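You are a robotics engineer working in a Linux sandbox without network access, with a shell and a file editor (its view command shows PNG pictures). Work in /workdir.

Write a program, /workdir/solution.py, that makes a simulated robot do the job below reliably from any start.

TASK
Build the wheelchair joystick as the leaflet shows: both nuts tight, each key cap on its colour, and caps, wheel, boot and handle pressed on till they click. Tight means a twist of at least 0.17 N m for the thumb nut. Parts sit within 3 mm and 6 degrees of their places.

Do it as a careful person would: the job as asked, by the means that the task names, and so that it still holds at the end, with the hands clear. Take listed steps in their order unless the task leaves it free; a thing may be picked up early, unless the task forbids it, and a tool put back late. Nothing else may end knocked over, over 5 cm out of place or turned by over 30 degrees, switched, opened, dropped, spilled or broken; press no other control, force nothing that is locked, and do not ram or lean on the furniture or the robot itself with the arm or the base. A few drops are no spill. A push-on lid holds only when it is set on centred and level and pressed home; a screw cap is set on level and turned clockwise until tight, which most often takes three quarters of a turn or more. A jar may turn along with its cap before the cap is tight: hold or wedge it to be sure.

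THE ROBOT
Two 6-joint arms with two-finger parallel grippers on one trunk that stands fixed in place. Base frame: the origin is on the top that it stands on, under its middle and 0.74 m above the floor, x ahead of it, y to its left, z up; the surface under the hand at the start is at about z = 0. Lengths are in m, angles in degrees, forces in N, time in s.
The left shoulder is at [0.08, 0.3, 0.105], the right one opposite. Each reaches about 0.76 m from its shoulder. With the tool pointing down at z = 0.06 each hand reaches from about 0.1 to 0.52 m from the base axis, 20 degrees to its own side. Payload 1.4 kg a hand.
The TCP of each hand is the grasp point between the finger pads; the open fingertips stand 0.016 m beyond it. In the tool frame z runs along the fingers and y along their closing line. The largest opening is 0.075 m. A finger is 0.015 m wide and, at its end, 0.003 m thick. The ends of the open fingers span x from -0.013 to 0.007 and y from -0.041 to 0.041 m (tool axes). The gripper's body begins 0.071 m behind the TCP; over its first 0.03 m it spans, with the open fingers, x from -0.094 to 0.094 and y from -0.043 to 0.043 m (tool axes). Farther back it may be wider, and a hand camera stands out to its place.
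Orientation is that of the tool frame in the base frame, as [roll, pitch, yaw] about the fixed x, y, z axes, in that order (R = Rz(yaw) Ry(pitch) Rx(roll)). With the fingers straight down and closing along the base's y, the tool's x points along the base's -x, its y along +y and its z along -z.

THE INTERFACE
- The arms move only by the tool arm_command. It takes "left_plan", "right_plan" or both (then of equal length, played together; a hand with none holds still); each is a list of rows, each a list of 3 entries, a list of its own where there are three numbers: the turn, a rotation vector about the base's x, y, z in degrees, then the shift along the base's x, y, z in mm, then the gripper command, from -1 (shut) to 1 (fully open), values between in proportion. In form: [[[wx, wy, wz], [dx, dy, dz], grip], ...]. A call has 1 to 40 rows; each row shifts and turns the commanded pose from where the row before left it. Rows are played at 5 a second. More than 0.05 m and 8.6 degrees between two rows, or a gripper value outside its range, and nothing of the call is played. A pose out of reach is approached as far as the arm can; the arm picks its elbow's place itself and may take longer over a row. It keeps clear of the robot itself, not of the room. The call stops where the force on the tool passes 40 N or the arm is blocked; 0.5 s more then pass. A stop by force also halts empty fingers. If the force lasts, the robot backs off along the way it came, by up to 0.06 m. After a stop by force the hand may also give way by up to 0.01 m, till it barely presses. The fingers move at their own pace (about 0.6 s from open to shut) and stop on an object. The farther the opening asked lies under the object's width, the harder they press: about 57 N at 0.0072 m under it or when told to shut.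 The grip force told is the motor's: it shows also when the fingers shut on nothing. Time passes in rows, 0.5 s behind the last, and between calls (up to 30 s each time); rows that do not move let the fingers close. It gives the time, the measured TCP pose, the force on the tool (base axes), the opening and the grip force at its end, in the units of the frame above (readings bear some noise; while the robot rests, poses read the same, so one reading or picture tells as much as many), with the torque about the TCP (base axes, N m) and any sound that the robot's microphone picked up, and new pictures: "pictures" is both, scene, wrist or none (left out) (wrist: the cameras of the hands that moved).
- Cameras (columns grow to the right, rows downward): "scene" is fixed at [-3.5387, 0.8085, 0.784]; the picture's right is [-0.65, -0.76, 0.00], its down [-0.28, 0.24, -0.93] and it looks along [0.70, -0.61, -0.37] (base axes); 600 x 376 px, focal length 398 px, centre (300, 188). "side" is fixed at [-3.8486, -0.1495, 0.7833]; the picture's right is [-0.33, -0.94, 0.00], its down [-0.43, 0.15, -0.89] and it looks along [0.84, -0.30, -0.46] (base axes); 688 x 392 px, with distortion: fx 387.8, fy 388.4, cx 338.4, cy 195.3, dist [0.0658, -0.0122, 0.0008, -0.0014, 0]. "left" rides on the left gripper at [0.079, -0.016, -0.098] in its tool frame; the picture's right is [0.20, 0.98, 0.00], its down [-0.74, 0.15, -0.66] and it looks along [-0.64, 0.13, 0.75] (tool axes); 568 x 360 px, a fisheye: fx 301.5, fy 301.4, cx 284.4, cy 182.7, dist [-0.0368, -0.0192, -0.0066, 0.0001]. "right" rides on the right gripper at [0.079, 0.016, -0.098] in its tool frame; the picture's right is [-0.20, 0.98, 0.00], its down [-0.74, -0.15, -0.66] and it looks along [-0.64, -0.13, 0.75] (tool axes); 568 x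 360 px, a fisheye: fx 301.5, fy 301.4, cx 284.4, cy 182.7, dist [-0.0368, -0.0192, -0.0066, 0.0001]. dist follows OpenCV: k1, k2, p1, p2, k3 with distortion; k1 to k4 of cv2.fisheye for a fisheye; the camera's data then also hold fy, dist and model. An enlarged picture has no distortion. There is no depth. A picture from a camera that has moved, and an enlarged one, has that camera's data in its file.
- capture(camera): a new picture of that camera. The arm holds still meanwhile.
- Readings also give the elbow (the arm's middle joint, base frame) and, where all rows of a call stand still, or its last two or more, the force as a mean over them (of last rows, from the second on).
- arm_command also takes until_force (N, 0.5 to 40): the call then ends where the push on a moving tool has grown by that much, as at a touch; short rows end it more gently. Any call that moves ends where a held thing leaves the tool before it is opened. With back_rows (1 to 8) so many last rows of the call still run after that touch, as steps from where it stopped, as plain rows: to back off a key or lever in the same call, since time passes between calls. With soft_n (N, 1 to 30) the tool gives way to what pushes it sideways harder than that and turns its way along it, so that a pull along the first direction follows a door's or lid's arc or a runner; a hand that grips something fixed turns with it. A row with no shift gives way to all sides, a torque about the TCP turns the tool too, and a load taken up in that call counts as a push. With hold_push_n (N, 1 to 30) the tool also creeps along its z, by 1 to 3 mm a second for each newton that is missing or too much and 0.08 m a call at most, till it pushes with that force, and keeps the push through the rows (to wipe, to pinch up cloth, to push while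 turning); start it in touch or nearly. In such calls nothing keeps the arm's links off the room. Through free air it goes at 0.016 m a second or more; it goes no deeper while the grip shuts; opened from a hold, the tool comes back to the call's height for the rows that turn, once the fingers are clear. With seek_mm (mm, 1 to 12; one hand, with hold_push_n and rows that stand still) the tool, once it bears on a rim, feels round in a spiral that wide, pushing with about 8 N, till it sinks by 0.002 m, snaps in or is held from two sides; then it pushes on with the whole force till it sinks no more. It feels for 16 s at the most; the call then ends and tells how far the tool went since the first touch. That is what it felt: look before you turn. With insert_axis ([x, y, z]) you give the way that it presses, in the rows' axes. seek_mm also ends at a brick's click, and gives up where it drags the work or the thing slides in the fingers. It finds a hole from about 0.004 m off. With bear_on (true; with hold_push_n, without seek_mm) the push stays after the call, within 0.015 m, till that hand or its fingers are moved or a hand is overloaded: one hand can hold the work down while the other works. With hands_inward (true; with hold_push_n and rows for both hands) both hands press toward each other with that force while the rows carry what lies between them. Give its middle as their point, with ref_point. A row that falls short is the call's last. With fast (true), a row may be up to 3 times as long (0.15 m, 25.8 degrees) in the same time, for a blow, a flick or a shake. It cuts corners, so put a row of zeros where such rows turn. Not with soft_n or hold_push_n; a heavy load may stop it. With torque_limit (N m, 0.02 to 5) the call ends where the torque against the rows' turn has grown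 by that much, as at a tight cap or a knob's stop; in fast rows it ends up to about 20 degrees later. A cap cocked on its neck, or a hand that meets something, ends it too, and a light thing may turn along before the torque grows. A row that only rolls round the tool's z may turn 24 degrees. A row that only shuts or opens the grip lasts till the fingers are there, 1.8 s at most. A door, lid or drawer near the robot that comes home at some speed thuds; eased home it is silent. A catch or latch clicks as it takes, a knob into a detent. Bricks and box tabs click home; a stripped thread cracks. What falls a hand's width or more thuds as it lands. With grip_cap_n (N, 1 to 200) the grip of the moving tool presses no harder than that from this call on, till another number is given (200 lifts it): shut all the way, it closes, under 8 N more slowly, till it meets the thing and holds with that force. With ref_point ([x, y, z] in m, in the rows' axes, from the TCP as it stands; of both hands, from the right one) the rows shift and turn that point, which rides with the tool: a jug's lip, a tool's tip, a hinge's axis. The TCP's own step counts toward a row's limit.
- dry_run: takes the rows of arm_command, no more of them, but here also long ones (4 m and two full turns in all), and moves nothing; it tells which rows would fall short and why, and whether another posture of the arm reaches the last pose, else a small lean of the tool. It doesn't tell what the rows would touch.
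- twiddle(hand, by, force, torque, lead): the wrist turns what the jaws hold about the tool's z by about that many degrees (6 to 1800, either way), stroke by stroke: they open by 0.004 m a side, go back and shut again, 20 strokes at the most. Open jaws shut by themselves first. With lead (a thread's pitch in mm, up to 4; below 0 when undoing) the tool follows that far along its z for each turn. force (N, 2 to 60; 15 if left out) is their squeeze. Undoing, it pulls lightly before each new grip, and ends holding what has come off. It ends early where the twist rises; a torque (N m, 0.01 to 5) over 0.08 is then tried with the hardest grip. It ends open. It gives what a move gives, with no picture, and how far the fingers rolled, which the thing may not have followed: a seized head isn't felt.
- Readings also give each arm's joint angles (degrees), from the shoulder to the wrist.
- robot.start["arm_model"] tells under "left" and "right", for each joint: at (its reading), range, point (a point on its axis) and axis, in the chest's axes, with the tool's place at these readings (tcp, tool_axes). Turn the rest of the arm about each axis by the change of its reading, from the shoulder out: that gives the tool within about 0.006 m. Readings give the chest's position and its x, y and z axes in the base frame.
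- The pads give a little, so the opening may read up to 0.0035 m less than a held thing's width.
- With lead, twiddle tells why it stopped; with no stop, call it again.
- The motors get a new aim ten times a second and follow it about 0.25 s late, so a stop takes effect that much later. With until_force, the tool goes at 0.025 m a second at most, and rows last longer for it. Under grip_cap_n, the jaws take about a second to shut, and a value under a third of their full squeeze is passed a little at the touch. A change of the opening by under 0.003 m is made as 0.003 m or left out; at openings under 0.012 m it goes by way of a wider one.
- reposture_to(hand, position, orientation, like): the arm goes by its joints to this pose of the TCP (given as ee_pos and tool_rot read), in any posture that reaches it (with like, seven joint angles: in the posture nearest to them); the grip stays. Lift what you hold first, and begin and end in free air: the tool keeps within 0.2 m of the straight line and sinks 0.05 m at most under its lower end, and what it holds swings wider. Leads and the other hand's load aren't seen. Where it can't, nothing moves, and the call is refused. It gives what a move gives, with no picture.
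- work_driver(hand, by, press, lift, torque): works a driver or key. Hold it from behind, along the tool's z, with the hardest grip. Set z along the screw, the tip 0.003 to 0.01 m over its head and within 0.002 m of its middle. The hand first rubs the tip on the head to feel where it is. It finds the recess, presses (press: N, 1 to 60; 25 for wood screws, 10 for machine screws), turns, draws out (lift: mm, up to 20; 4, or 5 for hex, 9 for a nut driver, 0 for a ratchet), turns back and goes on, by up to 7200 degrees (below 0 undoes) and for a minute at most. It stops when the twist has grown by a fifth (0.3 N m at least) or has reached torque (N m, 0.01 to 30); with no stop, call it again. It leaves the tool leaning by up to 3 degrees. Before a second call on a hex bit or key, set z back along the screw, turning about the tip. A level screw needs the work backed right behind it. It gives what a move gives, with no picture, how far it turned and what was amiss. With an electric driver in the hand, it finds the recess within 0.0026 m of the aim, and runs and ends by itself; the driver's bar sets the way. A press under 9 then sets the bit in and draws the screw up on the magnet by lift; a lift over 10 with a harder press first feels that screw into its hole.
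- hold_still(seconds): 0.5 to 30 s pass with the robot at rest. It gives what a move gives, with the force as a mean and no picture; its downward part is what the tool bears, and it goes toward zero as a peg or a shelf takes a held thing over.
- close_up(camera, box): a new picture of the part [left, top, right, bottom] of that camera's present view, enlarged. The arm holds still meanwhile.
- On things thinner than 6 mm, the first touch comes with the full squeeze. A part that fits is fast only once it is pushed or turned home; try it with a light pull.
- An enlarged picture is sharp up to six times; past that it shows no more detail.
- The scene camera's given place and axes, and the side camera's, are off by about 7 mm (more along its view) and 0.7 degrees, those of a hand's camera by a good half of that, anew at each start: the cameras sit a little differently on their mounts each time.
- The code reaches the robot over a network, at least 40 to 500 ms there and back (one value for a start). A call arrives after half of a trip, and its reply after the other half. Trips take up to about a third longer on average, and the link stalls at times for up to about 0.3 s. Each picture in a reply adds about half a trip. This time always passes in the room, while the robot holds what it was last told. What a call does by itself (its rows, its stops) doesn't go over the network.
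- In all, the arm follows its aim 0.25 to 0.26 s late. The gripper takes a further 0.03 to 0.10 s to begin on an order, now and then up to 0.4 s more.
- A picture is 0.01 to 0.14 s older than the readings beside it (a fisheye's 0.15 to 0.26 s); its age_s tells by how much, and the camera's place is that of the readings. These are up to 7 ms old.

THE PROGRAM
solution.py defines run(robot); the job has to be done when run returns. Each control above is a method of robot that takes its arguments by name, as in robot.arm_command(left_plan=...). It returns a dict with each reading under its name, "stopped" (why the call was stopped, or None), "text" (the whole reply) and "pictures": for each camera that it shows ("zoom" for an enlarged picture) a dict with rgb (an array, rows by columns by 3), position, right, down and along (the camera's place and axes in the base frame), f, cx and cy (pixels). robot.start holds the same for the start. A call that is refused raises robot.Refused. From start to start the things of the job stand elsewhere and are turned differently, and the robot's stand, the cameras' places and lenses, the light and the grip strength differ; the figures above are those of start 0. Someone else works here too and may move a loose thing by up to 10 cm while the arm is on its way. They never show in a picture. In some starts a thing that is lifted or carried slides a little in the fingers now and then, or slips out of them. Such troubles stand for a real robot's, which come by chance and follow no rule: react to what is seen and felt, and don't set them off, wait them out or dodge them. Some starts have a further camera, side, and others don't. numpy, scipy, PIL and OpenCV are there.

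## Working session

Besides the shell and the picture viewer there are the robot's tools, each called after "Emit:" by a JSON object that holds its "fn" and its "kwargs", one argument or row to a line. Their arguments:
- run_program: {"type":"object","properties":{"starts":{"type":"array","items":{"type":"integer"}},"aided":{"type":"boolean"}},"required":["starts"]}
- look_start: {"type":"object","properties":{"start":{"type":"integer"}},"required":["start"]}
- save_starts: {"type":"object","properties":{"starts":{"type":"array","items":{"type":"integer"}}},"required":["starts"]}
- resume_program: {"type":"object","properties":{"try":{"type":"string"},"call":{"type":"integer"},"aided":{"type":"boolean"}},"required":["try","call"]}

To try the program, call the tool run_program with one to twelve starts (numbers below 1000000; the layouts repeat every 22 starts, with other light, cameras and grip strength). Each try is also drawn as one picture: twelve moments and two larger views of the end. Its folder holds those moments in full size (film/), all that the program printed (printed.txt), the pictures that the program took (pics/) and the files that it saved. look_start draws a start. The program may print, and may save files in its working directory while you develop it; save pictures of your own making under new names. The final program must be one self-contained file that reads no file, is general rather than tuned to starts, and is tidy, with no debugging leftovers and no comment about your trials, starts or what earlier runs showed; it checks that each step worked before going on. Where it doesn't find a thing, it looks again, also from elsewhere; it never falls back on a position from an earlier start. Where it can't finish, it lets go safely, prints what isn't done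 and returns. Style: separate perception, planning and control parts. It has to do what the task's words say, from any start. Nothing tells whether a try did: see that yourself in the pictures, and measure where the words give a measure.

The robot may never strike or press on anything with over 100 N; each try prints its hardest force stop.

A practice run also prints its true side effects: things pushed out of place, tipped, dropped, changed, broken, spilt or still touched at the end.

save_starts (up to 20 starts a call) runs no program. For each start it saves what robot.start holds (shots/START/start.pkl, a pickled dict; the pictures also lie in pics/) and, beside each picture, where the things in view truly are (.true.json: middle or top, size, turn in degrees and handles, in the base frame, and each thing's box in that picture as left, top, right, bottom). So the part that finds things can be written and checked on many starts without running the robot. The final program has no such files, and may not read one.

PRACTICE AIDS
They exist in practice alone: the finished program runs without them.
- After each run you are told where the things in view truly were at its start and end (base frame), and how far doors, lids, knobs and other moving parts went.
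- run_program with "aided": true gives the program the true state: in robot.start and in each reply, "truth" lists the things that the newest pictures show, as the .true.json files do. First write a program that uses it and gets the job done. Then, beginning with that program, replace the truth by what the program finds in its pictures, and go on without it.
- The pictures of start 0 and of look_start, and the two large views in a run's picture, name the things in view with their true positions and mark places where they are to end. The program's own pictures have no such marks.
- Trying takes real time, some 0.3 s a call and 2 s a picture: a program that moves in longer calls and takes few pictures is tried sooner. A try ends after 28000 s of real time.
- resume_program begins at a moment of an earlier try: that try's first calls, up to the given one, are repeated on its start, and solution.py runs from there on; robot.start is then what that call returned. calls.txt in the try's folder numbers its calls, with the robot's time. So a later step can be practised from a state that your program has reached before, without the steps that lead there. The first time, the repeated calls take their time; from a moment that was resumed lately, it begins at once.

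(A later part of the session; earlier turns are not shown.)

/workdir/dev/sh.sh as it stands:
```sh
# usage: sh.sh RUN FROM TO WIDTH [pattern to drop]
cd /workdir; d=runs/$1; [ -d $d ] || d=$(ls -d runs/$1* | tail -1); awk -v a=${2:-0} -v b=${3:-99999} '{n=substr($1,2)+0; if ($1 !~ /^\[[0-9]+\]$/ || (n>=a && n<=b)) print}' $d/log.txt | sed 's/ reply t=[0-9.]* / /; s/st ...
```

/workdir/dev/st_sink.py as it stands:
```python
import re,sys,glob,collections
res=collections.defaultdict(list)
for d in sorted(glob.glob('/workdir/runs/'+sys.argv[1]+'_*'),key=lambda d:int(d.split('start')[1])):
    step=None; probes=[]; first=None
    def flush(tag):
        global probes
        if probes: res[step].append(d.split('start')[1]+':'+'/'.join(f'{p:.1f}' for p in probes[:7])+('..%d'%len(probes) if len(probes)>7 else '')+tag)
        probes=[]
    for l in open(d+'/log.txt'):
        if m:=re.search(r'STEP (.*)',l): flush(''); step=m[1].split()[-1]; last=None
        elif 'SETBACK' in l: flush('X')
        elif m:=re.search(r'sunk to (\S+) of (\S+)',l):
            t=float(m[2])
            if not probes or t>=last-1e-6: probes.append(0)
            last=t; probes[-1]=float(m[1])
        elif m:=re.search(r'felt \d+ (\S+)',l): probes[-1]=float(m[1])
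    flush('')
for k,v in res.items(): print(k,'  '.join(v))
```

Emit:
{"fn": "run_program", "kwargs": {
  "starts": [2,3,8,4,6,7,13,15,16,17,19,31],
  "aided": true
}}

```text
start 2: the program ran to its end; ended at 1839 s after 809 calls; force stops 0; side effects: none; picture: runs/035_start2/film.png
truly, at the start (base frame, m): joystick case middle [0.193, -0.2, 0.028], turned 72.0 degrees; stick unit middle [0.239, 0.143, 0.043], turned 21.0 degrees; circuit board middle [0.058, -0.117, 0.01], turned -137.0 degrees; joystick cover middle [0.25, -0.04, 0.01], turned -44.0 degrees; thumb nut middle [0.398, -0.272, 0.007], turned -173.0 degrees; thumb nut middle [0.315, -0.457, 0.007], turned -131.0 degrees; key cap middle [0.557, -0.36, 0.006], turned -164.0 degrees; key cap middle [0.409, -0.172, 0.006], turned 176.0 degrees; key cap middle [0.365, -0.144, 0.006], turned 96.0 degrees; speed wheel middle [0.316, -0.342, 0.008], turned -131.0 degrees; rubber boot middle [0.32, -0.256, 0.013], turned -92.0 degrees; stick handle middle [0.52, -0.294, 0.014], turned -152.0 degrees; calculator middle [0.24, 0.382, 0.01], turned -53.0 degrees; joystick leaflet middle [0.533, -0.003, 0.133], turned -45.0 degrees
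truly, at the end (base frame, m): joystick case middle [0.264, -0.506, 0.028], turned -51.0 degrees; stick unit middle [0.283, -0.529, 0.047], turned -51.0 degrees; circuit board middle [0.245, -0.482, 0.018], turned -51.0 degrees; joystick cover middle [0.265, -0.506, 0.043], turned -51.0 degrees; thumb nut middle [0.216, -0.446, 0.05], turned 105.0 degrees; thumb nut middle [0.312, -0.566, 0.05], turned 164.0 degrees; key cap middle [0.271, -0.486, 0.05], turned -8.0 degrees; key cap middle [0.257, -0.497, 0.05], turned -159.0 degrees; key cap middle [0.243, -0.508, 0.05], turned 98.0 degrees; speed wheel middle [0.238, -0.473, 0.053], turned -171.0 degrees; rubber boot middle [0.284, -0.53, 0.057], turned -147.0 degrees; stick handle middle [0.283, -0.529, 0.099], turned 125.0 degrees; calculator middle [0.24, 0.382, 0.01], turned -53.0 degrees
calls 809 clock 1838.4 cpu 155

start 3: the program ran to its end; ended at 2029 s after 813 calls; force stops 0; side effects: none; picture: runs/035_start3/film.png
truly, at the start (base frame, m): joystick case middle [0.171, -0.207, 0.028], turned -89.0 degrees; stick unit middle [0.354, -0.334, 0.043], turned -40.0 degrees; circuit board middle [0.28, -0.164, 0.01], turned 127.0 degrees; joystick cover middle [0.37, 0.092, 0.01], turned -101.0 degrees; thumb nut middle [0.312, -0.075, 0.007], turned -149.0 degrees; thumb nut middle [0.377, -0.391, 0.007], turned -2.0 degrees; key cap middle [0.379, -0.24, 0.006], turned 95.0 degrees; key cap middle [0.256, -0.259, 0.006], turned -75.0 degrees; speed wheel middle [0.355, -0.134, 0.008], turned 124.0 degrees; rubber boot middle [0.391, -0.072, 0.013], turned -137.0 degrees; joystick leaflet middle [0.563, -0.101, 0.133], turned -90.0 degrees; calculator middle [0.64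, 0.3, 0.01], turned -98.0 degrees; ruler middle [0.66, -0.57, 0.002], turned -82.0 degrees; target ball middle [0.233, 0.692, 0.035], turned -90.0 degrees
truly, at the end (base frame, m): joystick case middle [0.302, -0.454, 0.028], turned -35.0 degrees; stick unit middle [0.326, -0.471, 0.047], turned -35.0 degrees; joystick cover middle [0.302, -0.454, 0.043], turned -35.0 degrees; thumb nut middle [0.239, -0.41, 0.05], turned 108.0 degrees; thumb nut middle [0.366, -0.498, 0.05], turned -44.0 degrees; key cap middle [0.302, -0.432, 0.05], turned 136.0 degrees; key cap middle [0.292, -0.447, 0.05], turned -29.0 degrees; key cap middle [0.282, -0.462, 0.05], turned 154.0 degrees; speed wheel middle [0.267, -0.429, 0.053], turned 60.0 degrees; rubber boot middle [0.327, -0.471, 0.057], turned 144.0 degrees; stick handle middle [0.326, -0.471, 0.099], turned 143.0 degrees; target ball middle [0.233, 0.692, 0.035], turned -90.0 degrees; target ball middle [0.157, 0.736, 0.035], turned -90.0 degrees; target ball middle [0.233, 0.78, 0.035], turned -90.0 degrees; ball holder middle [0.195, 0.78, 0.006], turned -90.0 degrees
calls 813 clock 2028.5 cpu 159

start 8: the program ran to its end; ended at 1823 s after 840 calls; force stops 0; side effects: none; picture: runs/035_start8/film.png
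truly, at the start (base frame, m): joystick case middle [0.19, -0.096, 0.028], turned 11.0 degrees; stick unit middle [0.379, -0.319, 0.043], turned 122.0 degrees; joystick cover middle [0.356, 0.051, 0.01], turned -82.0 degrees; thumb nut middle [0.196, -0.388, 0.007], turned -104.0 degrees; key cap middle [0.327, -0.292, 0.006], turned 41.0 degrees; key cap middle [0.422, -0.193, 0.006], turned -133.0 degrees; rubber boot middle [0.302, -0.455, 0.013], turned 144.0 degrees; stick handle middle [0.261, -0.633, 0.014], turned -81.0 degrees; joystick leaflet middle [0.585, -0.26, 0.133], turned -79.0 degrees; calculator middle [0.64, 0.2, 0.01], turned -98.0 degrees; target ball middle [0.233, 0.592, 0.035], turned -90.0 degrees; cone holder middle [0.355, 0.69, 0.011], turned -90.0 degrees; target ball middle [0.157, 0.636, 0.035], turned -90.0 degrees; target ball middle [0.233, 0.68, 0.035], turned -90.0 degrees; ball holder middle [0.195, 0.68, 0.006], turned -90.0 degrees
truly, at the end (base frame, m): joystick case middle [0.347, -0.387, 0.028], turned -16.0 degrees; stick unit middle [0.376, -0.396, 0.047], turned 74.0 degrees; joystick cover middle [0.347, -0.387, 0.043], turned -16.0 degrees; thumb nut middle [0.273, -0.366, 0.05], turned -10.0 degrees; thumb nut middle [0.421, -0.409, 0.05], turned -80.0 degrees; key cap middle [0.341, -0.367, 0.05], turned 114.0 degrees; key cap middle [0.336, -0.384, 0.05], turned -151.0 degrees; key cap middle [0.331, -0.401, 0.05], turned -109.0 degrees; speed wheel middle [0.306, -0.375, 0.053], turned 80.0 degrees; rubber boot middle [0.376, -0.396, 0.057], turned -153.0 degrees; stick handle middle [0.376, -0.396, 0.099], turned 174.0 degrees; target ball middle [0.233, 0.592, 0.035], turned -90.0 degrees; target ball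 middle [0.157, 0.636, 0.035], turned -90.0 degrees; target ball middle [0.233, 0.68, 0.035], turned -90.0 degrees; ball holder middle [0.195, 0.68, 0.006], turned -90.0 degrees; joystick leaflet middle [0.585, -0.26, 0.133], turned -79.0 degrees
calls 840 clock 1823.2 cpu 151

start 4: the program ran to its end; ended at 1719 s after 782 calls; force stops 0; side effects: none; picture: runs/035_start4/film.png
truly, at the start (base frame, m): joystick case middle [0.258, -0.181, 0.028], turned 91.0 degrees; stick unit middle [0.178, -0.142, 0.043], turned -56.0 degrees; circuit board middle [0.279, -0.02, 0.01], turned 92.0 degrees; joystick cover middle [0.401, 0.015, 0.01], turned 116.0 degrees; thumb nut middle [0.246, -0.617, 0.007], turned -23.0 degrees; thumb nut middle [0.409, -0.207, 0.007], turned -67.0 degrees; key cap middle [0.442, -0.432, 0.006], turned -169.0 degrees; key cap middle [0.341, -0.216, 0.006], turned 44.0 degrees; key cap middle [0.214, -0.479, 0.006], turned -132.0 degrees; speed wheel middle [0.427, -0.387, 0.008], turned -72.0 degrees; rubber boot middle [0.369, -0.297, 0.013], turned 28.0 degrees; stick handle middle [0.135, -0.403, 0.014], turned 13.0 degrees; joystick leaflet middle [0.584, -0.163, 0.133], turned -88.0 degrees; calculator middle [0.64, 0.2, 0.01], turned -98.0 degrees; target ball middle [0.233, 0.592, 0.035], turned -90.0 degrees; cone holder middle [0.355, 0.69, 0.011], turned -90.0 degrees
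truly, at the end (base frame, m): joystick case middle [0.287, -0.155, 0.028], turned 43.0 degrees; stick unit middle [0.308, -0.134, 0.047], turned -46.0 degrees; circuit board middle [0.264, -0.177, 0.018], turned 43.0 degrees; joystick cover middle [0.287, -0.154, 0.043], turned 43.0 degrees; thumb nut middle [0.343, -0.102, 0.05], turned 66.0 degrees; thumb nut middle [0.23, -0.208, 0.05], turned -67.0 degrees; key cap middle [0.265, -0.149, 0.05], turned -15.0 degrees; key cap middle [0.278, -0.162, 0.05], turned 159.0 degrees; key cap middle [0.29, -0.176, 0.05], turned 52.0 degrees; speed wheel middle [0.255, -0.184, 0.053], turned 7.0 degrees; rubber boot middle [0.308, -0.134, 0.057], turned 73.0 degrees; stick handle middle [0.308, -0.134, 0.099], turned -136.0 degrees; target ball middle [0.233, 0.592, 0.035], turned -90.0 degrees; target ball middle [0.157, 0.636, 0.035], turned -90.0 degrees; ball holder middle [0.195, 0.68, 0.006], turned -90.0 degrees; joystick leaflet middle [0.584, -0.163, 0.133], turned -88.0 degrees
calls 782 clock 1719.3 cpu 151

start 6: the program ran to its end; ended at 1993 s after 802 calls; force stops 0; side effects: none; picture: runs/035_start6/film.png
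truly, at the start (base frame, m): joystick case middle [0.373, -0.135, 0.028], turned 44.0 degrees; stick unit middle [0.347, -0.048, 0.043], turned -36.0 degrees; joystick cover middle [0.152, 0.062, 0.01], turned -50.0 degrees; thumb nut middle [0.61, -0.164, 0.007], turned 178.0 degrees; thumb nut middle [0.528, -0.459, 0.007], turned -142.0 degrees; key cap middle [0.484, -0.318, 0.006], turned 90.0 degrees; key cap middle [0.26, -0.439, 0.006], turned 114.0 degrees; speed wheel middle [0.37, -0.368, 0.008], turned -106.0 degrees; rubber boot middle [0.261, -0.248, 0.013], turned 24.0 degrees; stick handle middle [0.441, -0.163, 0.014], turned 128.0 degrees; calculator middle [0.24, 0.382, 0.01], turned -53.0 degrees; joystick leaflet middle [0.486, 0.078, 0.133], turned -45.0 degrees
truly, at the end (base frame, m): joystick case middle [0.274, -0.52, 0.028], turned -39.0 degrees; stick unit middle [0.298, -0.538, 0.047], turned -39.0 degrees; circuit board middle [0.25, -0.5, 0.018], turned -39.0 degrees; joystick cover middle [0.275, -0.52, 0.043], turned -39.0 degrees; thumb nut middle [0.334, -0.568, 0.05], turned 57.0 degrees; thumb nut middle [0.214, -0.471, 0.05], turned -78.0 degrees; key cap middle [0.277, -0.498, 0.05], turned 140.0 degrees; key cap middle [0.266, -0.512, 0.05], turned -68.0 degrees; key cap middle [0.254, -0.526, 0.05], turned 117.0 degrees; speed wheel middle [0.241, -0.493, 0.053], turned -138.0 degrees; rubber boot middle [0.298, -0.539, 0.057], turned -30.0 degrees; stick handle middle [0.298, -0.538, 0.099], turned 141.0 degrees; calculator middle [0.24, 0.382, 0.01], turned -53.0 degrees; joystick leaflet middle [0.486, 0.078, 0.133], turned -45.0 degrees
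calls 802 clock 1992.4 cpu 148

start 7: the program ran to its end; ended at 1554 s after 766 calls; force stops 0; side effects: none; picture: runs/035_start7/film.png
truly, at the start (base frame, m): joystick case middle [0.263, -0.191, 0.028], turned -44.0 degrees; stick unit middle [0.333, -0.138, 0.043], turned 125.0 degrees; circuit board middle [0.232, -0.366, 0.01], turned -41.0 degrees; joystick cover middle [0.148, 0.028, 0.01], turned 142.0 degrees; thumb nut middle [0.269, -0.067, 0.007], turned -107.0 degrees; thumb nut middle [0.435, -0.204, 0.007], turned 27.0 degrees; key cap middle [0.327, -0.3, 0.006], turned 16.0 degrees; key cap middle [0.441, -0.331, 0.006], turned 60.0 degrees; key cap middle [0.39, -0.235, 0.006], turned -57.0 degrees; speed wheel middle [0.346, -0.358, 0.008], turned -69.0 degrees; rubber boot middle [0.63, -0.267, 0.013], turned 127.0 degrees; stick handle middle [0.425, -0.267, 0.014], turned 57.0 degrees; calculator middle [0.24, 0.382, 0.01], turned -53.0 degrees; joystick leaflet middle [0.456, 0.076, 0.133], turned -41.0 degrees
truly, at the end (base frame, m): joystick case middle [0.282, -0.5, 0.028], turned -28.0 degrees; stick unit middle [0.308, -0.514, 0.047], turned 62.0 degrees; circuit board middle [0.254, -0.485, 0.018], turned -28.0 degrees; joystick cover middle [0.281, -0.5, 0.043], turned -28.0 degrees; thumb nut middle [0.214, -0.464, 0.05], turned 154.0 degrees; thumb nut middle [0.349, -0.536, 0.05], turned -67.0 degrees; key cap middle [0.279, -0.478, 0.05], turned 82.0 degrees; key cap middle [0.27, -0.494, 0.05], turned 125.0 degrees; key cap middle [0.262, -0.51, 0.05], turned -37.0 degrees; speed wheel middle [0.243, -0.48, 0.053], turned -85.0 degrees; rubber boot middle [0.307, -0.514, 0.057],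 turned 81.0 degrees; stick handle middle [0.308, -0.514, 0.099], turned 159.0 degrees; calculator middle [0.24, 0.382, 0.01], turned -53.0 degrees; joystick leaflet middle [0.456, 0.076, 0.133], turned -41.0 degrees
Setback with the yellow cap: the yellow cap is not where it was.
calls 766 clock 1553.8 cpu 137

start 13: the program ran to its end; ended at 1729 s after 873 calls; force stops 0; side effects: none; picture: runs/035_start13/film.png
truly, at the start (base frame, m): joystick case middle [0.184, 0.01, 0.028], turned 1.0 degrees; stick unit middle [0.281, -0.1, 0.043], turned -95.0 degrees; circuit board middle [0.377, -0.008, 0.01], turned 17.0 degrees; joystick cover middle [0.262, 0.163, 0.01], turned 49.0 degrees; thumb nut middle [0.322, -0.237, 0.007], turned -3.0 degrees; thumb nut middle [0.436, -0.314, 0.007], turned -4.0 degrees; key cap middle [0.239, -0.285, 0.006], turned 163.0 degrees; speed wheel middle [0.389, -0.099, 0.008], turned 124.0 degrees; rubber boot middle [0.363, -0.163, 0.013], turned 15.0 degrees; stick handle middle [0.256, -0.198, 0.014], turned 80.0 degrees; calculator middle [0.64, 0.4, 0.01], turned -98.0 degrees; joystick leaflet middle [0.589, -0.028, 0.133], turned -84.0 degrees; ruler middle [0.66, -0.47, 0.002], turned -82.0 degrees
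truly, at the end (base frame, m): joystick case middle [0.322, -0.433, 0.028], turned -28.0 degrees; stick unit middle [0.349, -0.447, 0.047], turned 152.0 degrees; joystick cover middle [0.322, -0.433, 0.043], turned -28.0 degrees; thumb nut middle [0.254, -0.397, 0.05], turned -77.0 degrees; thumb nut middle [0.39, -0.47, 0.05], turned -59.0 degrees; key cap middle [0.32, -0.412, 0.05], turned 144.0 degrees; key cap middle [0.312, -0.428, 0.05], turned 34.0 degrees; key cap middle [0.303, -0.443, 0.05], turned -70.0 degrees; speed wheel middle [0.285, -0.413, 0.053], turned 65.0 degrees; rubber boot middle [0.349, -0.447, 0.057], turned -50.0 degrees; stick handle middle [0.349, -0.447, 0.099], turned 153.0 degrees
Setback with the green cap: the green cap is not where it was.
Setback with the rubber boot: the rubber boot slipped out of the fingers.
calls 873 clock 1728.6 cpu 161

start 15: the program ran to its end; ended at 1769 s after 839 calls; force stops 0; side effects: none; picture: runs/035_start15/film.png
truly, at the start (base frame, m): joystick case middle [0.233, -0.001, 0.028], turned 160.0 degrees; stick unit middle [0.262, -0.116, 0.043], turned 14.0 degrees; circuit board middle [0.115, 0.173, 0.01], turned -125.0 degrees; joystick cover middle [0.333, 0.341, 0.01], turned 83.0 degrees; thumb nut middle [0.239, -0.295, 0.007], turned -11.0 degrees; key cap middle [0.393, -0.05, 0.006], turned 144.0 degrees; key cap middle [0.248, 0.16, 0.006], turned 177.0 degrees; rubber boot middle [0.308, 0.14, 0.013], turned -127.0 degrees; stick handle middle [0.399, -0.197, 0.014], turned -167.0 degrees; joystick leaflet middle [0.552, 0.144, 0.133], turned -86.0 degrees; ruler middle [0.66, -0.37, 0.002], turned -82.0 degrees; calculator middle [0.64, 0.5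, 0.01], turned -98.0 degrees
truly, at the end (base frame, m): joystick case middle [0.328, -0.423, 0.028], turned -17.0 degrees; stick unit middle [0.356, -0.432, 0.047], turned -17.0 degrees; circuit board middle [0.298, -0.414, 0.018], turned -16.0 degrees; joystick cover middle [0.328, -0.423, 0.043], turned -17.0 degrees; thumb nut middle [0.401, -0.445, 0.05], turned -78.0 degrees; thumb nut middle [0.254, -0.4, 0.05], turned -61.0 degrees; key cap middle [0.322, -0.403, 0.05], turned 165.0 degrees; key cap middle [0.317, -0.42, 0.05], turned -110.0 degrees; key cap middle [0.311, -0.437, 0.05], turned 63.0 degrees; speed wheel middle [0.287, -0.411, 0.053], turned 138.0 degrees; rubber boot middle [0.357, -0.432, 0.057], turned 133.0 degrees; stick handle middle [0.356, -0.432, 0.099], turned 170.0 degrees; joystick leaflet middle [0.552, 0.144, 0.133], turned -86.0 degrees
calls 839 clock 1769.4 cpu 169

start 16: the program ran to its end; ended at 1863 s after 828 calls; force stops 0; side effects: none; picture: runs/035_start16/film.png
truly, at the start (base frame, m): joystick case middle [0.087, -0.136, 0.028], turned 180.0 degrees; stick unit middle [0.377, -0.146, 0.043], turned -164.0 degrees; circuit board middle [0.149, -0.008, 0.01], turned -64.0 degrees; joystick cover middle [0.245, -0.13, 0.01], turned 104.0 degrees; thumb nut middle [0.22, -0.561, 0.007], turned 173.0 degrees; key cap middle [0.28, -0.277, 0.006], turned -26.0 degrees; key cap middle [0.284, -0.46, 0.006], turned -67.0 degrees; key cap middle [0.327, -0.111, 0.006], turned 176.0 degrees; speed wheel middle [0.261, -0.416, 0.008], turned 135.0 degrees; rubber boot middle [0.223, -0.292, 0.013], turned 51.0 degrees; joystick leaflet middle [0.55, -0.214, 0.133], turned -78.0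 degrees; calculator middle [0.59, 0.25, 0.01], turned -98.0 degrees; ruler middle [0.61, -0.62, 0.002], turned -82.0 degrees; target ball middle [0.183, 0.642, 0.035], turned -90.0 degrees
truly, at the end (base frame, m): joystick case middle [0.35, -0.384, 0.028], turned -28.0 degrees; stick unit middle [0.376, -0.398, 0.047], turned 152.0 degrees; circuit board middle [0.323, -0.369, 0.018], turned -27.0 degrees; joystick cover middle [0.35, -0.384, 0.043], turned -28.0 degrees; thumb nut middle [0.418, -0.42, 0.05], turned 178.0 degrees; thumb nut middle [0.282, -0.348, 0.05], turned 103.0 degrees; key cap middle [0.348, -0.362, 0.05], turned 38.0 degrees; key cap middle [0.339, -0.378, 0.05], turned 33.0 degrees; key cap middle [0.331, -0.394, 0.05], turned -165.0 degrees; speed wheel middle [0.312, -0.363, 0.053], turned -159.0 degrees; rubber boot middle [0.377, -0.398, 0.057], turned -29.0 degrees; stick handle middle [0.376, -0.398, 0.099], turned 157.0 degrees; target ball middle [0.183, 0.642, 0.035], turned -90.0 degrees; joystick leaflet middle [0.55, -0.214, 0.133], turned -78.0 degrees; target ball middle [0.107, 0.686, 0.035], turned -90.0 degrees; target ball middle [0.183, 0.73, 0.035], turned -90.0 degrees
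Setback with the cover: the cover slipped out of the fingers.
calls 828 clock 1863.2 cpu 164

start 17: the program ran to its end; ended at 1776 s after 866 calls; force stops 0; side effects: none; picture: runs/035_start17/film.png
truly, at the start (base frame, m): joystick case middle [0.279, -0.299, 0.028], turned -26.0 degrees; stick unit middle [0.415, -0.164, 0.043], turned -68.0 degrees; circuit board middle [0.009, -0.149, 0.01], turned 117.0 degrees; joystick cover middle [0.303, -0.077, 0.01], turned -35.0 degrees; thumb nut middle [0.408, -0.362, 0.007], turned -57.0 degrees; key cap middle [0.519, -0.315, 0.006], turned 50.0 degrees; key cap middle [0.414, -0.238, 0.006], turned -153.0 degrees; speed wheel middle [0.432, -0.273, 0.008], turned 45.0 degrees; rubber boot middle [0.347, -0.646, 0.013], turned 25.0 degrees; stick handle middle [0.218, -0.442, 0.014], turned -44.0 degrees; calculator middle [0.24, 0.311, 0.01], turned -53.0 degrees; joystick leaflet middle [0.53, -0.033, 0.133], turned -53.0 degrees
truly, at the end (base frame, m): joystick case middle [0.341, -0.413, 0.028], turned -25.0 degrees; stick unit middle [0.368, -0.426, 0.047], turned -25.0 degrees; circuit board middle [0.312, -0.4, 0.018], turned -24.0 degrees; joystick cover middle [0.341, -0.414, 0.043], turned -25.0 degrees; thumb nut middle [0.411, -0.445, 0.05], turned -137.0 degrees; thumb nut middle [0.271, -0.38, 0.05], turned -94.0 degrees; key cap middle [0.337, -0.392, 0.05], turned 174.0 degrees; key cap middle [0.33, -0.409, 0.05], turned 11.0 degrees; key cap middle [0.322, -0.425, 0.05], turned -26.0 degrees; speed wheel middle [0.302, -0.395, 0.053], turned 15.0 degrees; rubber boot middle [0.368, -0.426, 0.057], turned -4.0 degrees; stick handle middle [0.368,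 -0.426, 0.099], turned 145.0 degrees; calculator middle [0.24, 0.311, 0.01], turned -53.0 degrees
Setback with the thumb nut: the hand does not follow its aim.
Setback with the thumb nut: the hand does not follow its aim.
calls 866 clock 1776.3 cpu 165

start 19: the program ran to its end; ended at 1655 s after 855 calls; force stops 0; side effects: none; picture: runs/035_start19/film.png
truly, at the start (base frame, m): joystick case middle [0.302, -0.345, 0.028], turned 101.0 degrees; stick unit middle [0.244, -0.019, 0.043], turned -25.0 degrees; circuit board middle [0.29, -0.085, 0.01], turned 94.0 degrees; joystick cover middle [0.129, -0.154, 0.01], turned -32.0 degrees; thumb nut middle [0.631, -0.381, 0.007], turned 15.0 degrees; thumb nut middle [0.383, -0.22, 0.007], turned -83.0 degrees; key cap middle [0.441, -0.307, 0.006], turned 177.0 degrees; key cap middle [0.332, -0.141, 0.006], turned -11.0 degrees; speed wheel middle [0.267, -0.161, 0.008], turned 124.0 degrees; rubber boot middle [0.391, -0.092, 0.013], turned -53.0 degrees; stick handle middle [0.508, -0.451, 0.014], turned 57.0 degrees; calculator middle [0.24, 0.382, 0.01], turned -53.0 degrees; joystick leaflet middle [0.527, 0.027, 0.133], turned -48.0 degrees
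truly, at the end (base frame, m): joystick case middle [0.329, -0.38, 0.028], turned -20.0 degrees; stick unit middle [0.357, -0.39, 0.047], turned -110.0 degrees; circuit board middle [0.299, -0.37, 0.018], turned -20.0 degrees; joystick cover middle [0.329, -0.38, 0.043], turned -20.0 degrees; thumb nut middle [0.401, -0.406, 0.05], turned -31.0 degrees; thumb nut middle [0.256, -0.353, 0.05], turned -152.0 degrees; key cap middle [0.324, -0.359, 0.05], turned 25.0 degrees; key cap middle [0.318, -0.376, 0.05], turned -117.0 degrees; key cap middle [0.311, -0.393, 0.05], turned 26.0 degrees; speed wheel middle [0.288, -0.365, 0.053], turned 72.0 degrees; rubber boot middle [0.357, -0.39, 0.057], turned -108.0 degrees; stick handle middle [0.357, -0.39, 0.099], turned 153.0 degrees; calculator middle [0.24, 0.382, 0.01], turned -53.0 degrees
Setback with the circuit board: something keeps the fingers from the circuit board.
Setback with the circuit board: something keeps the fingers from the circuit board.
Setback with the circuit board: something keeps the fingers from the circuit board.
calls 855 clock 1655.3 cpu 151

start 31: the program ran to its end; ended at 1785 s after 822 calls; force stops 0; side effects: none; picture: runs/035_start31/film.png
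truly, at the start (base frame, m): joystick case middle [0.356, -0.21, 0.028], turned -49.0 degrees; stick unit middle [0.121, 0.028, 0.043], turned -40.0 degrees; circuit board middle [0.358, -0.056, 0.01], turned -143.0 degrees; joystick cover middle [0.239, 0.023, 0.01], turned 123.0 degrees; thumb nut middle [0.559, -0.333, 0.007], turned 116.0 degrees; key cap middle [0.245, -0.275, 0.006], turned 140.0 degrees; speed wheel middle [0.421, -0.378, 0.008], turned -140.0 degrees; rubber boot middle [0.187, -0.347, 0.013], turned 124.0 degrees; stick handle middle [0.495, -0.393, 0.014], turned -46.0 degrees; calculator middle [0.24, 0.382, 0.01], turned -53.0 degrees; joystick leaflet middle [0.542, 0.02, 0.133], turned -33.0 degrees
truly, at the end (base frame, m): joystick case middle [0.288, -0.509, 0.028], turned -49.0 degrees; stick unit middle [0.308, -0.531, 0.047], turned -49.0 degrees; circuit board middle [0.268, -0.486, 0.018], turned -49.0 degrees; joystick cover middle [0.288, -0.509, 0.043], turned -49.0 degrees; thumb nut middle [0.238, -0.451, 0.05], turned -122.0 degrees; thumb nut middle [0.338, -0.567, 0.05], turned 165.0 degrees; key cap middle [0.294, -0.488, 0.05], turned 169.0 degrees; key cap middle [0.28, -0.5, 0.05], turned 56.0 degrees; key cap middle [0.267, -0.512, 0.05], turned 25.0 degrees; speed wheel middle [0.26, -0.476, 0.053], turned -175.0 degrees; rubber boot middle [0.308, -0.531, 0.057], turned 45.0 degrees; stick handle middle [0.308, -0.531, 0.099], turned 132.0 degrees; calculator middle [0.24, 0.382, 0.01], turned -53.0 degrees
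Setback with the circuit board: the circuit board is not where it was.
calls 822 clock 1784.7 cpu 151
```

```bash
cd /workdir; cp -r src src_bak9; grep -E "TAKE|SETBACK" runs/035_start17/log.txt | cut -c1-120 | head -14; n=$(grep -m1 SETBACK runs/035_start17/log.txt | sed 's/^\[\([0-9]*\)\].*/\1/'); sh dev/sh.sh 035_start17 $((n-8)) $n 170 "candidate|dry|TRUTH (stick|circuit|joystick c)" | tail -22
```

```text
[135] TAKE case [ 267.56 -298.45   -0.51] right 0 0 75.000
[153] TAKE circuit board [  -0.91 -144.38   -0.4 ] right 90 0 40.000
[173] TAKE circuit board [ 227.13 -547.9     0.34] right 0 0 40.000
[198] TAKE stick unit [ 404.38 -165.05    1.15] right 270 0 32.000
[228] TAKE cover [293.6  -76.06   0.15] right 0 0 75.000
[264] TAKE thumb nut [ 395.45 -362.87    0.01] right 0 0 43.500
[364] SETBACK the hand does not follow its aim
[408] SETBACK the hand does not follow its aim
[467] TAKE thumb nut [ 483.34 -404.87   -0.12] right 315 0 43.500
[618] TAKE green cap [ 402.68 -238.79    0.08] right 315 0 36.000
[650] TAKE yellow cap [ 621.95 -495.52   -0.04] right 345 32 36.000
[668] TAKE yellow cap [ 359.56 -320.28    0.06] right 0 0 36.000
[697] TAKE red cap [ 505.91 -317.23    0.12] right 285 0 36.000
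[725] TAKE speed wheel [ 419.31 -273.28    0.05] right 15 0 43.500
[356] right z=65.5 lag=[-0.13 -0.21 -0.3 0.98 -1.21 -10.23] F=[0.7 0.3 0.9] Tz=[-0.01 0.01 -0.03] w=32 gf=0.1 
[356] miss [-1.62 0.57 -0.15] 1.720
[357] right z=65.8 lag=[-0.12 -0.23 -0.1 1.35 -0.98 -9.78] F=[1.2 0.2 0.1] Tz=[-0.01 0.02 0. ] w=32 gf=0.0 
[357] miss [-0.31 -0.22 -0.43] 0.382
[358] right z=65.8 lag=[-0.2 -0.41 -0.1 1.65 -1.18 -9.68] F=[1.9 -0.6 0.8] Tz=[0.05 0.18 -0.07] w=20 gf=53.8 
[359] right z=63.5 lag=[-2.99 -2. -0.14 2.09 -8.16 15.86] F=[-0.8 0.8 19.6] Tz=[0.2 0.46 0. ] w=20 gf=54.0 
[360] TRUTH thumb nut [286. -381. 52.] yaw 59.000 tilt 0 moved [0. 0. 0.]
[360] right z=62.7 lag=[0.62 -3.15 1.17 7.08 2.26 15.18] F=[-3.4 0.2 19.9] Tz=[-0.04 0.03 0.03] w=20 gf=54.3 
[361] right z=63.9 lag=[-0.6 -0.05 0.42 -1.59 -2.26 -1.26] F=[-0.5 -1.7 8.8] Tz=[-0.09 0.03 0.05] w=20 gf=53.9 
[361] stroke 96.471 -99.582 height 1.327 None
[362] right z=60.4 lag=[-0.47 0.1 0.11 -2.89 -1.26 -4.86] F=[-1.9 0.9 4.7] Tz=[-0.07 -0.03 0.02] w=32 gf=0.0 
[363] TRUTH thumb nut [282. -383. 52.] yaw 55.000 tilt 0 moved [-4. -2. 0.]
[363] right z=62.6 lag=[0.92 -5.6 0.5 20.75 3.23 -1.71] F=[3.3 0.7 3.8] Tz=[0.05 0.03 -0.05] w=32 gf=0.1 
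[364] look cover [-0.25 0.45 2.41 -7.37 -0.42 -0.39] 0.958 0.913 551.210 z 33.409
[364] seated thumb nut [-0.01 -0.56 0. 0.4 -0.76 0.79] 0.967 0.925
[364] SETBACK the hand does not follow its aim
```

```bash
cd /workdir; grep -E "TAKE|SETBACK" runs/035_start19/log.txt | cut -c1-120 | head -10; n=$(grep -m1 SETBACK runs/035_start19/log.txt | sed 's/^\[\([0-9]*\)\].*/\1/'); sh dev/sh.sh 035_start19 $((n-8)) $n 170 "candidate|dry" | tail -22; python3 dev/st_sink.py 035 | tail -30
```

```text
[123] TAKE case [ 310.46 -344.81    0.03] right 0 0 75.000
[141] TAKE circuit board [300.18 -85.17  -0.4 ] right 0 0 40.000
[147] SETBACK something keeps the fingers from the circuit board
[161] TAKE circuit board [300.1  -84.4   -0.46] right 0 0 40.000
[167] SETBACK something keeps the fingers from the circuit board
[181] TAKE circuit board [299.51 -83.94  -0.54] right 0 0 40.000
[187] SETBACK something keeps the fingers from the circuit board
[201] TAKE circuit board [299.22 -83.88  -0.34] right 0 0 30.000
[237] TAKE stick unit [254.81 -18.47   0.09] right 0 0 32.000
[271] TAKE cover [ 138.35 -152.48    0.12] right 0 0 75.000
[139] right z=82.2 lag=[0.41 0.3 0.19 0.92 0.94 -1.97] F=[0. -0.6 -0.1] Tz=[0. 0.02 -0.01] w=75 gf=0.0 
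[140] look case [-0.07 0.18 0.08 -0.61 -0.02 0.47] 0.977 0.886 497.229 z 0.471
[140] STEP circuit board
[141] TAKE circuit board [300.18 -85.17 -0.4 ] right 0 0 40.000
[143] right z=52.6 lag=[0.12 -0.12 -0.04 1.17 -0.06 1.3 ] F=[-0.7 0.3 1.8] Tz=[-0.01 0.01 -0.01] w=40 gf=0.2 
[144] look circuit board [-0.24 0.37 0.09 -0.08 0.77 -0.07] 0.909 0.894 268.808 z -0.464
[145] right z=42.9 lag=[0.13 -0.14 0.04 1.8 -0.11 0.98] F=[0.2 0.1 0.1] Tz=[0. 0.01 0.01] w=40 gf=0.0 
[146] TRUTH stick unit [244. -18. 43.] yaw -24.000 tilt 0 moved [0. 1. 0.]
[146] right z=40.6 lag=[0.86 -0.16 0. 2.37 1.29 11.97] F=[2.6 1.4 8.3] Tz=[0.62 0.35 0.03] w=40 gf=0.0 
[147] right z=38.2 lag=[3.19 -0.37 -0.22 2.74 4.76 27.28] F=[1.1 -3.1 15.7] Tz=[1.02 0.65 0.04] w=40 gf=0.0 
[147] miss [-0.3 -4.08 -15.69] 4.091
[147] SETBACK something keeps the fingers from the circuit board
board 2:0.6  3:8.5/0.9  4:0.7  6:0.8  7:0.2  8:0.9  13:0.7  15:0.5  16:0.9  17:0.8  19:0.8  31:8.9/8.9/8.7/8.6/0.9
unit 2:1.3  3:1.9  4:0.7  6:0.9  7:0.9  8:1.7  13:1.7  15:1.0  16:0.7  17:0.5  19:1.0  31:0.8
cover 2:0.6  3:0.8  4:1.1  6:0.4  7:0.1  8:0.6  13:0.6  15:0.6  16:0.6  17:0.8  19:1.3  31:0.5
nut 2:6.5  2:5.9  3:5.6  3:5.4  4:5.8  4:4.9  6:5.5  6:5.6  7:5.4  7:5.1  8:5.0  8:6.0  13:5.4  13:5.5  15:5.7  15:6.0  16:9.3/9.4/4.8  16:4.7  17:5.3X  17:4.6  19:6.0  19:5.9  31:5.4  31:4.8
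cap 2:2.2  2:1.7  2:0.6  3:1.3  3:1.0  3:1.3  4:0.7  4:0.5  4:0.8  6:1.0  6:0.8  6:0.9  7:1.6  7:1.1  7:1.9  8:1.0  8:1.6  8:0.3  13:1.3  13:1.0  13:0.8  15:1.1  15:1.6  15:1.2  16:1.6  16:1.0  16:0.7  17:1.0  17:1.6  17:0.9  19:1.7  19:1.2  19:1.1  31:1.4  31:0.9  31:1.7
wheel 2:2.3  3:1.2  4:1.1  6:1.4  7:1.5  8:1.2  13:1.5  15:1.7  16:1.4  17:1.7  19:1.8  31:1.9
boot 2:4.8  3:4.1  4:4.8  6:1.3  7:2.6  8:5.9  13:3.2  15:4.6  16:2.2  17:3.0  19:2.9  31:2.5
handle 2:15.3/1.0  3:0.9  4:1.7  6:9.1/0.8  7:0.1  8:1.7  13:0.9  15:0.4  16:1.3  17:0.4  19:15.7/1.5  31:0.9
```

```bash
cd /workdir && ls && wc -l src/* && cat dev/mk.sh && cat build.py
```

```text
build.py
dev
pics
runs
shots
solution.py
src
src_bak3
src_bak4
src_bak5
src_bak6
src_bak7
src_bak8
src_bak9
start0
   175 src/a_geometry.py
   113 src/b_arm_model.py
   204 src/b_models.py
   215 src/c_pictures.py
   180 src/d_calibration.py
   275 src/e_finding.py
   117 src/e_world.py
   204 src/f_planning.py
   152 src/f_planning2.py
   192 src/g_control.py
   293 src/h_handling.py
   267 src/i_job.py
  2387 total
# usage: mk.sh RESUME COUNT
cd /workdir; (echo "RESUME, COUNT = ${1:-None}, ${2:-99}"; cat dev/x_full.py) > /tmp/x.py; python3 build.py /tmp/x.py
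import glob,sys,re
src=''.join(open(f).read() for f in sorted(glob.glob('/workdir/src/*.py')))
if sys.argv[1]=='final':
    out=''.join(l for l in src.splitlines(True) if '# DEBUG' not in l).rstrip()+'\n'
else:
    out='import os\nos.environ["OMP_NUM_THREADS"]=os.environ["OPENBLAS_NUM_THREADS"]="1"\n'+src+open('/workdir/dev/harness.py').read()+open(sys.argv[1]).read()
open('/workdir/solution.py','w').write(out); compile(out,'solution.py','exec')
```

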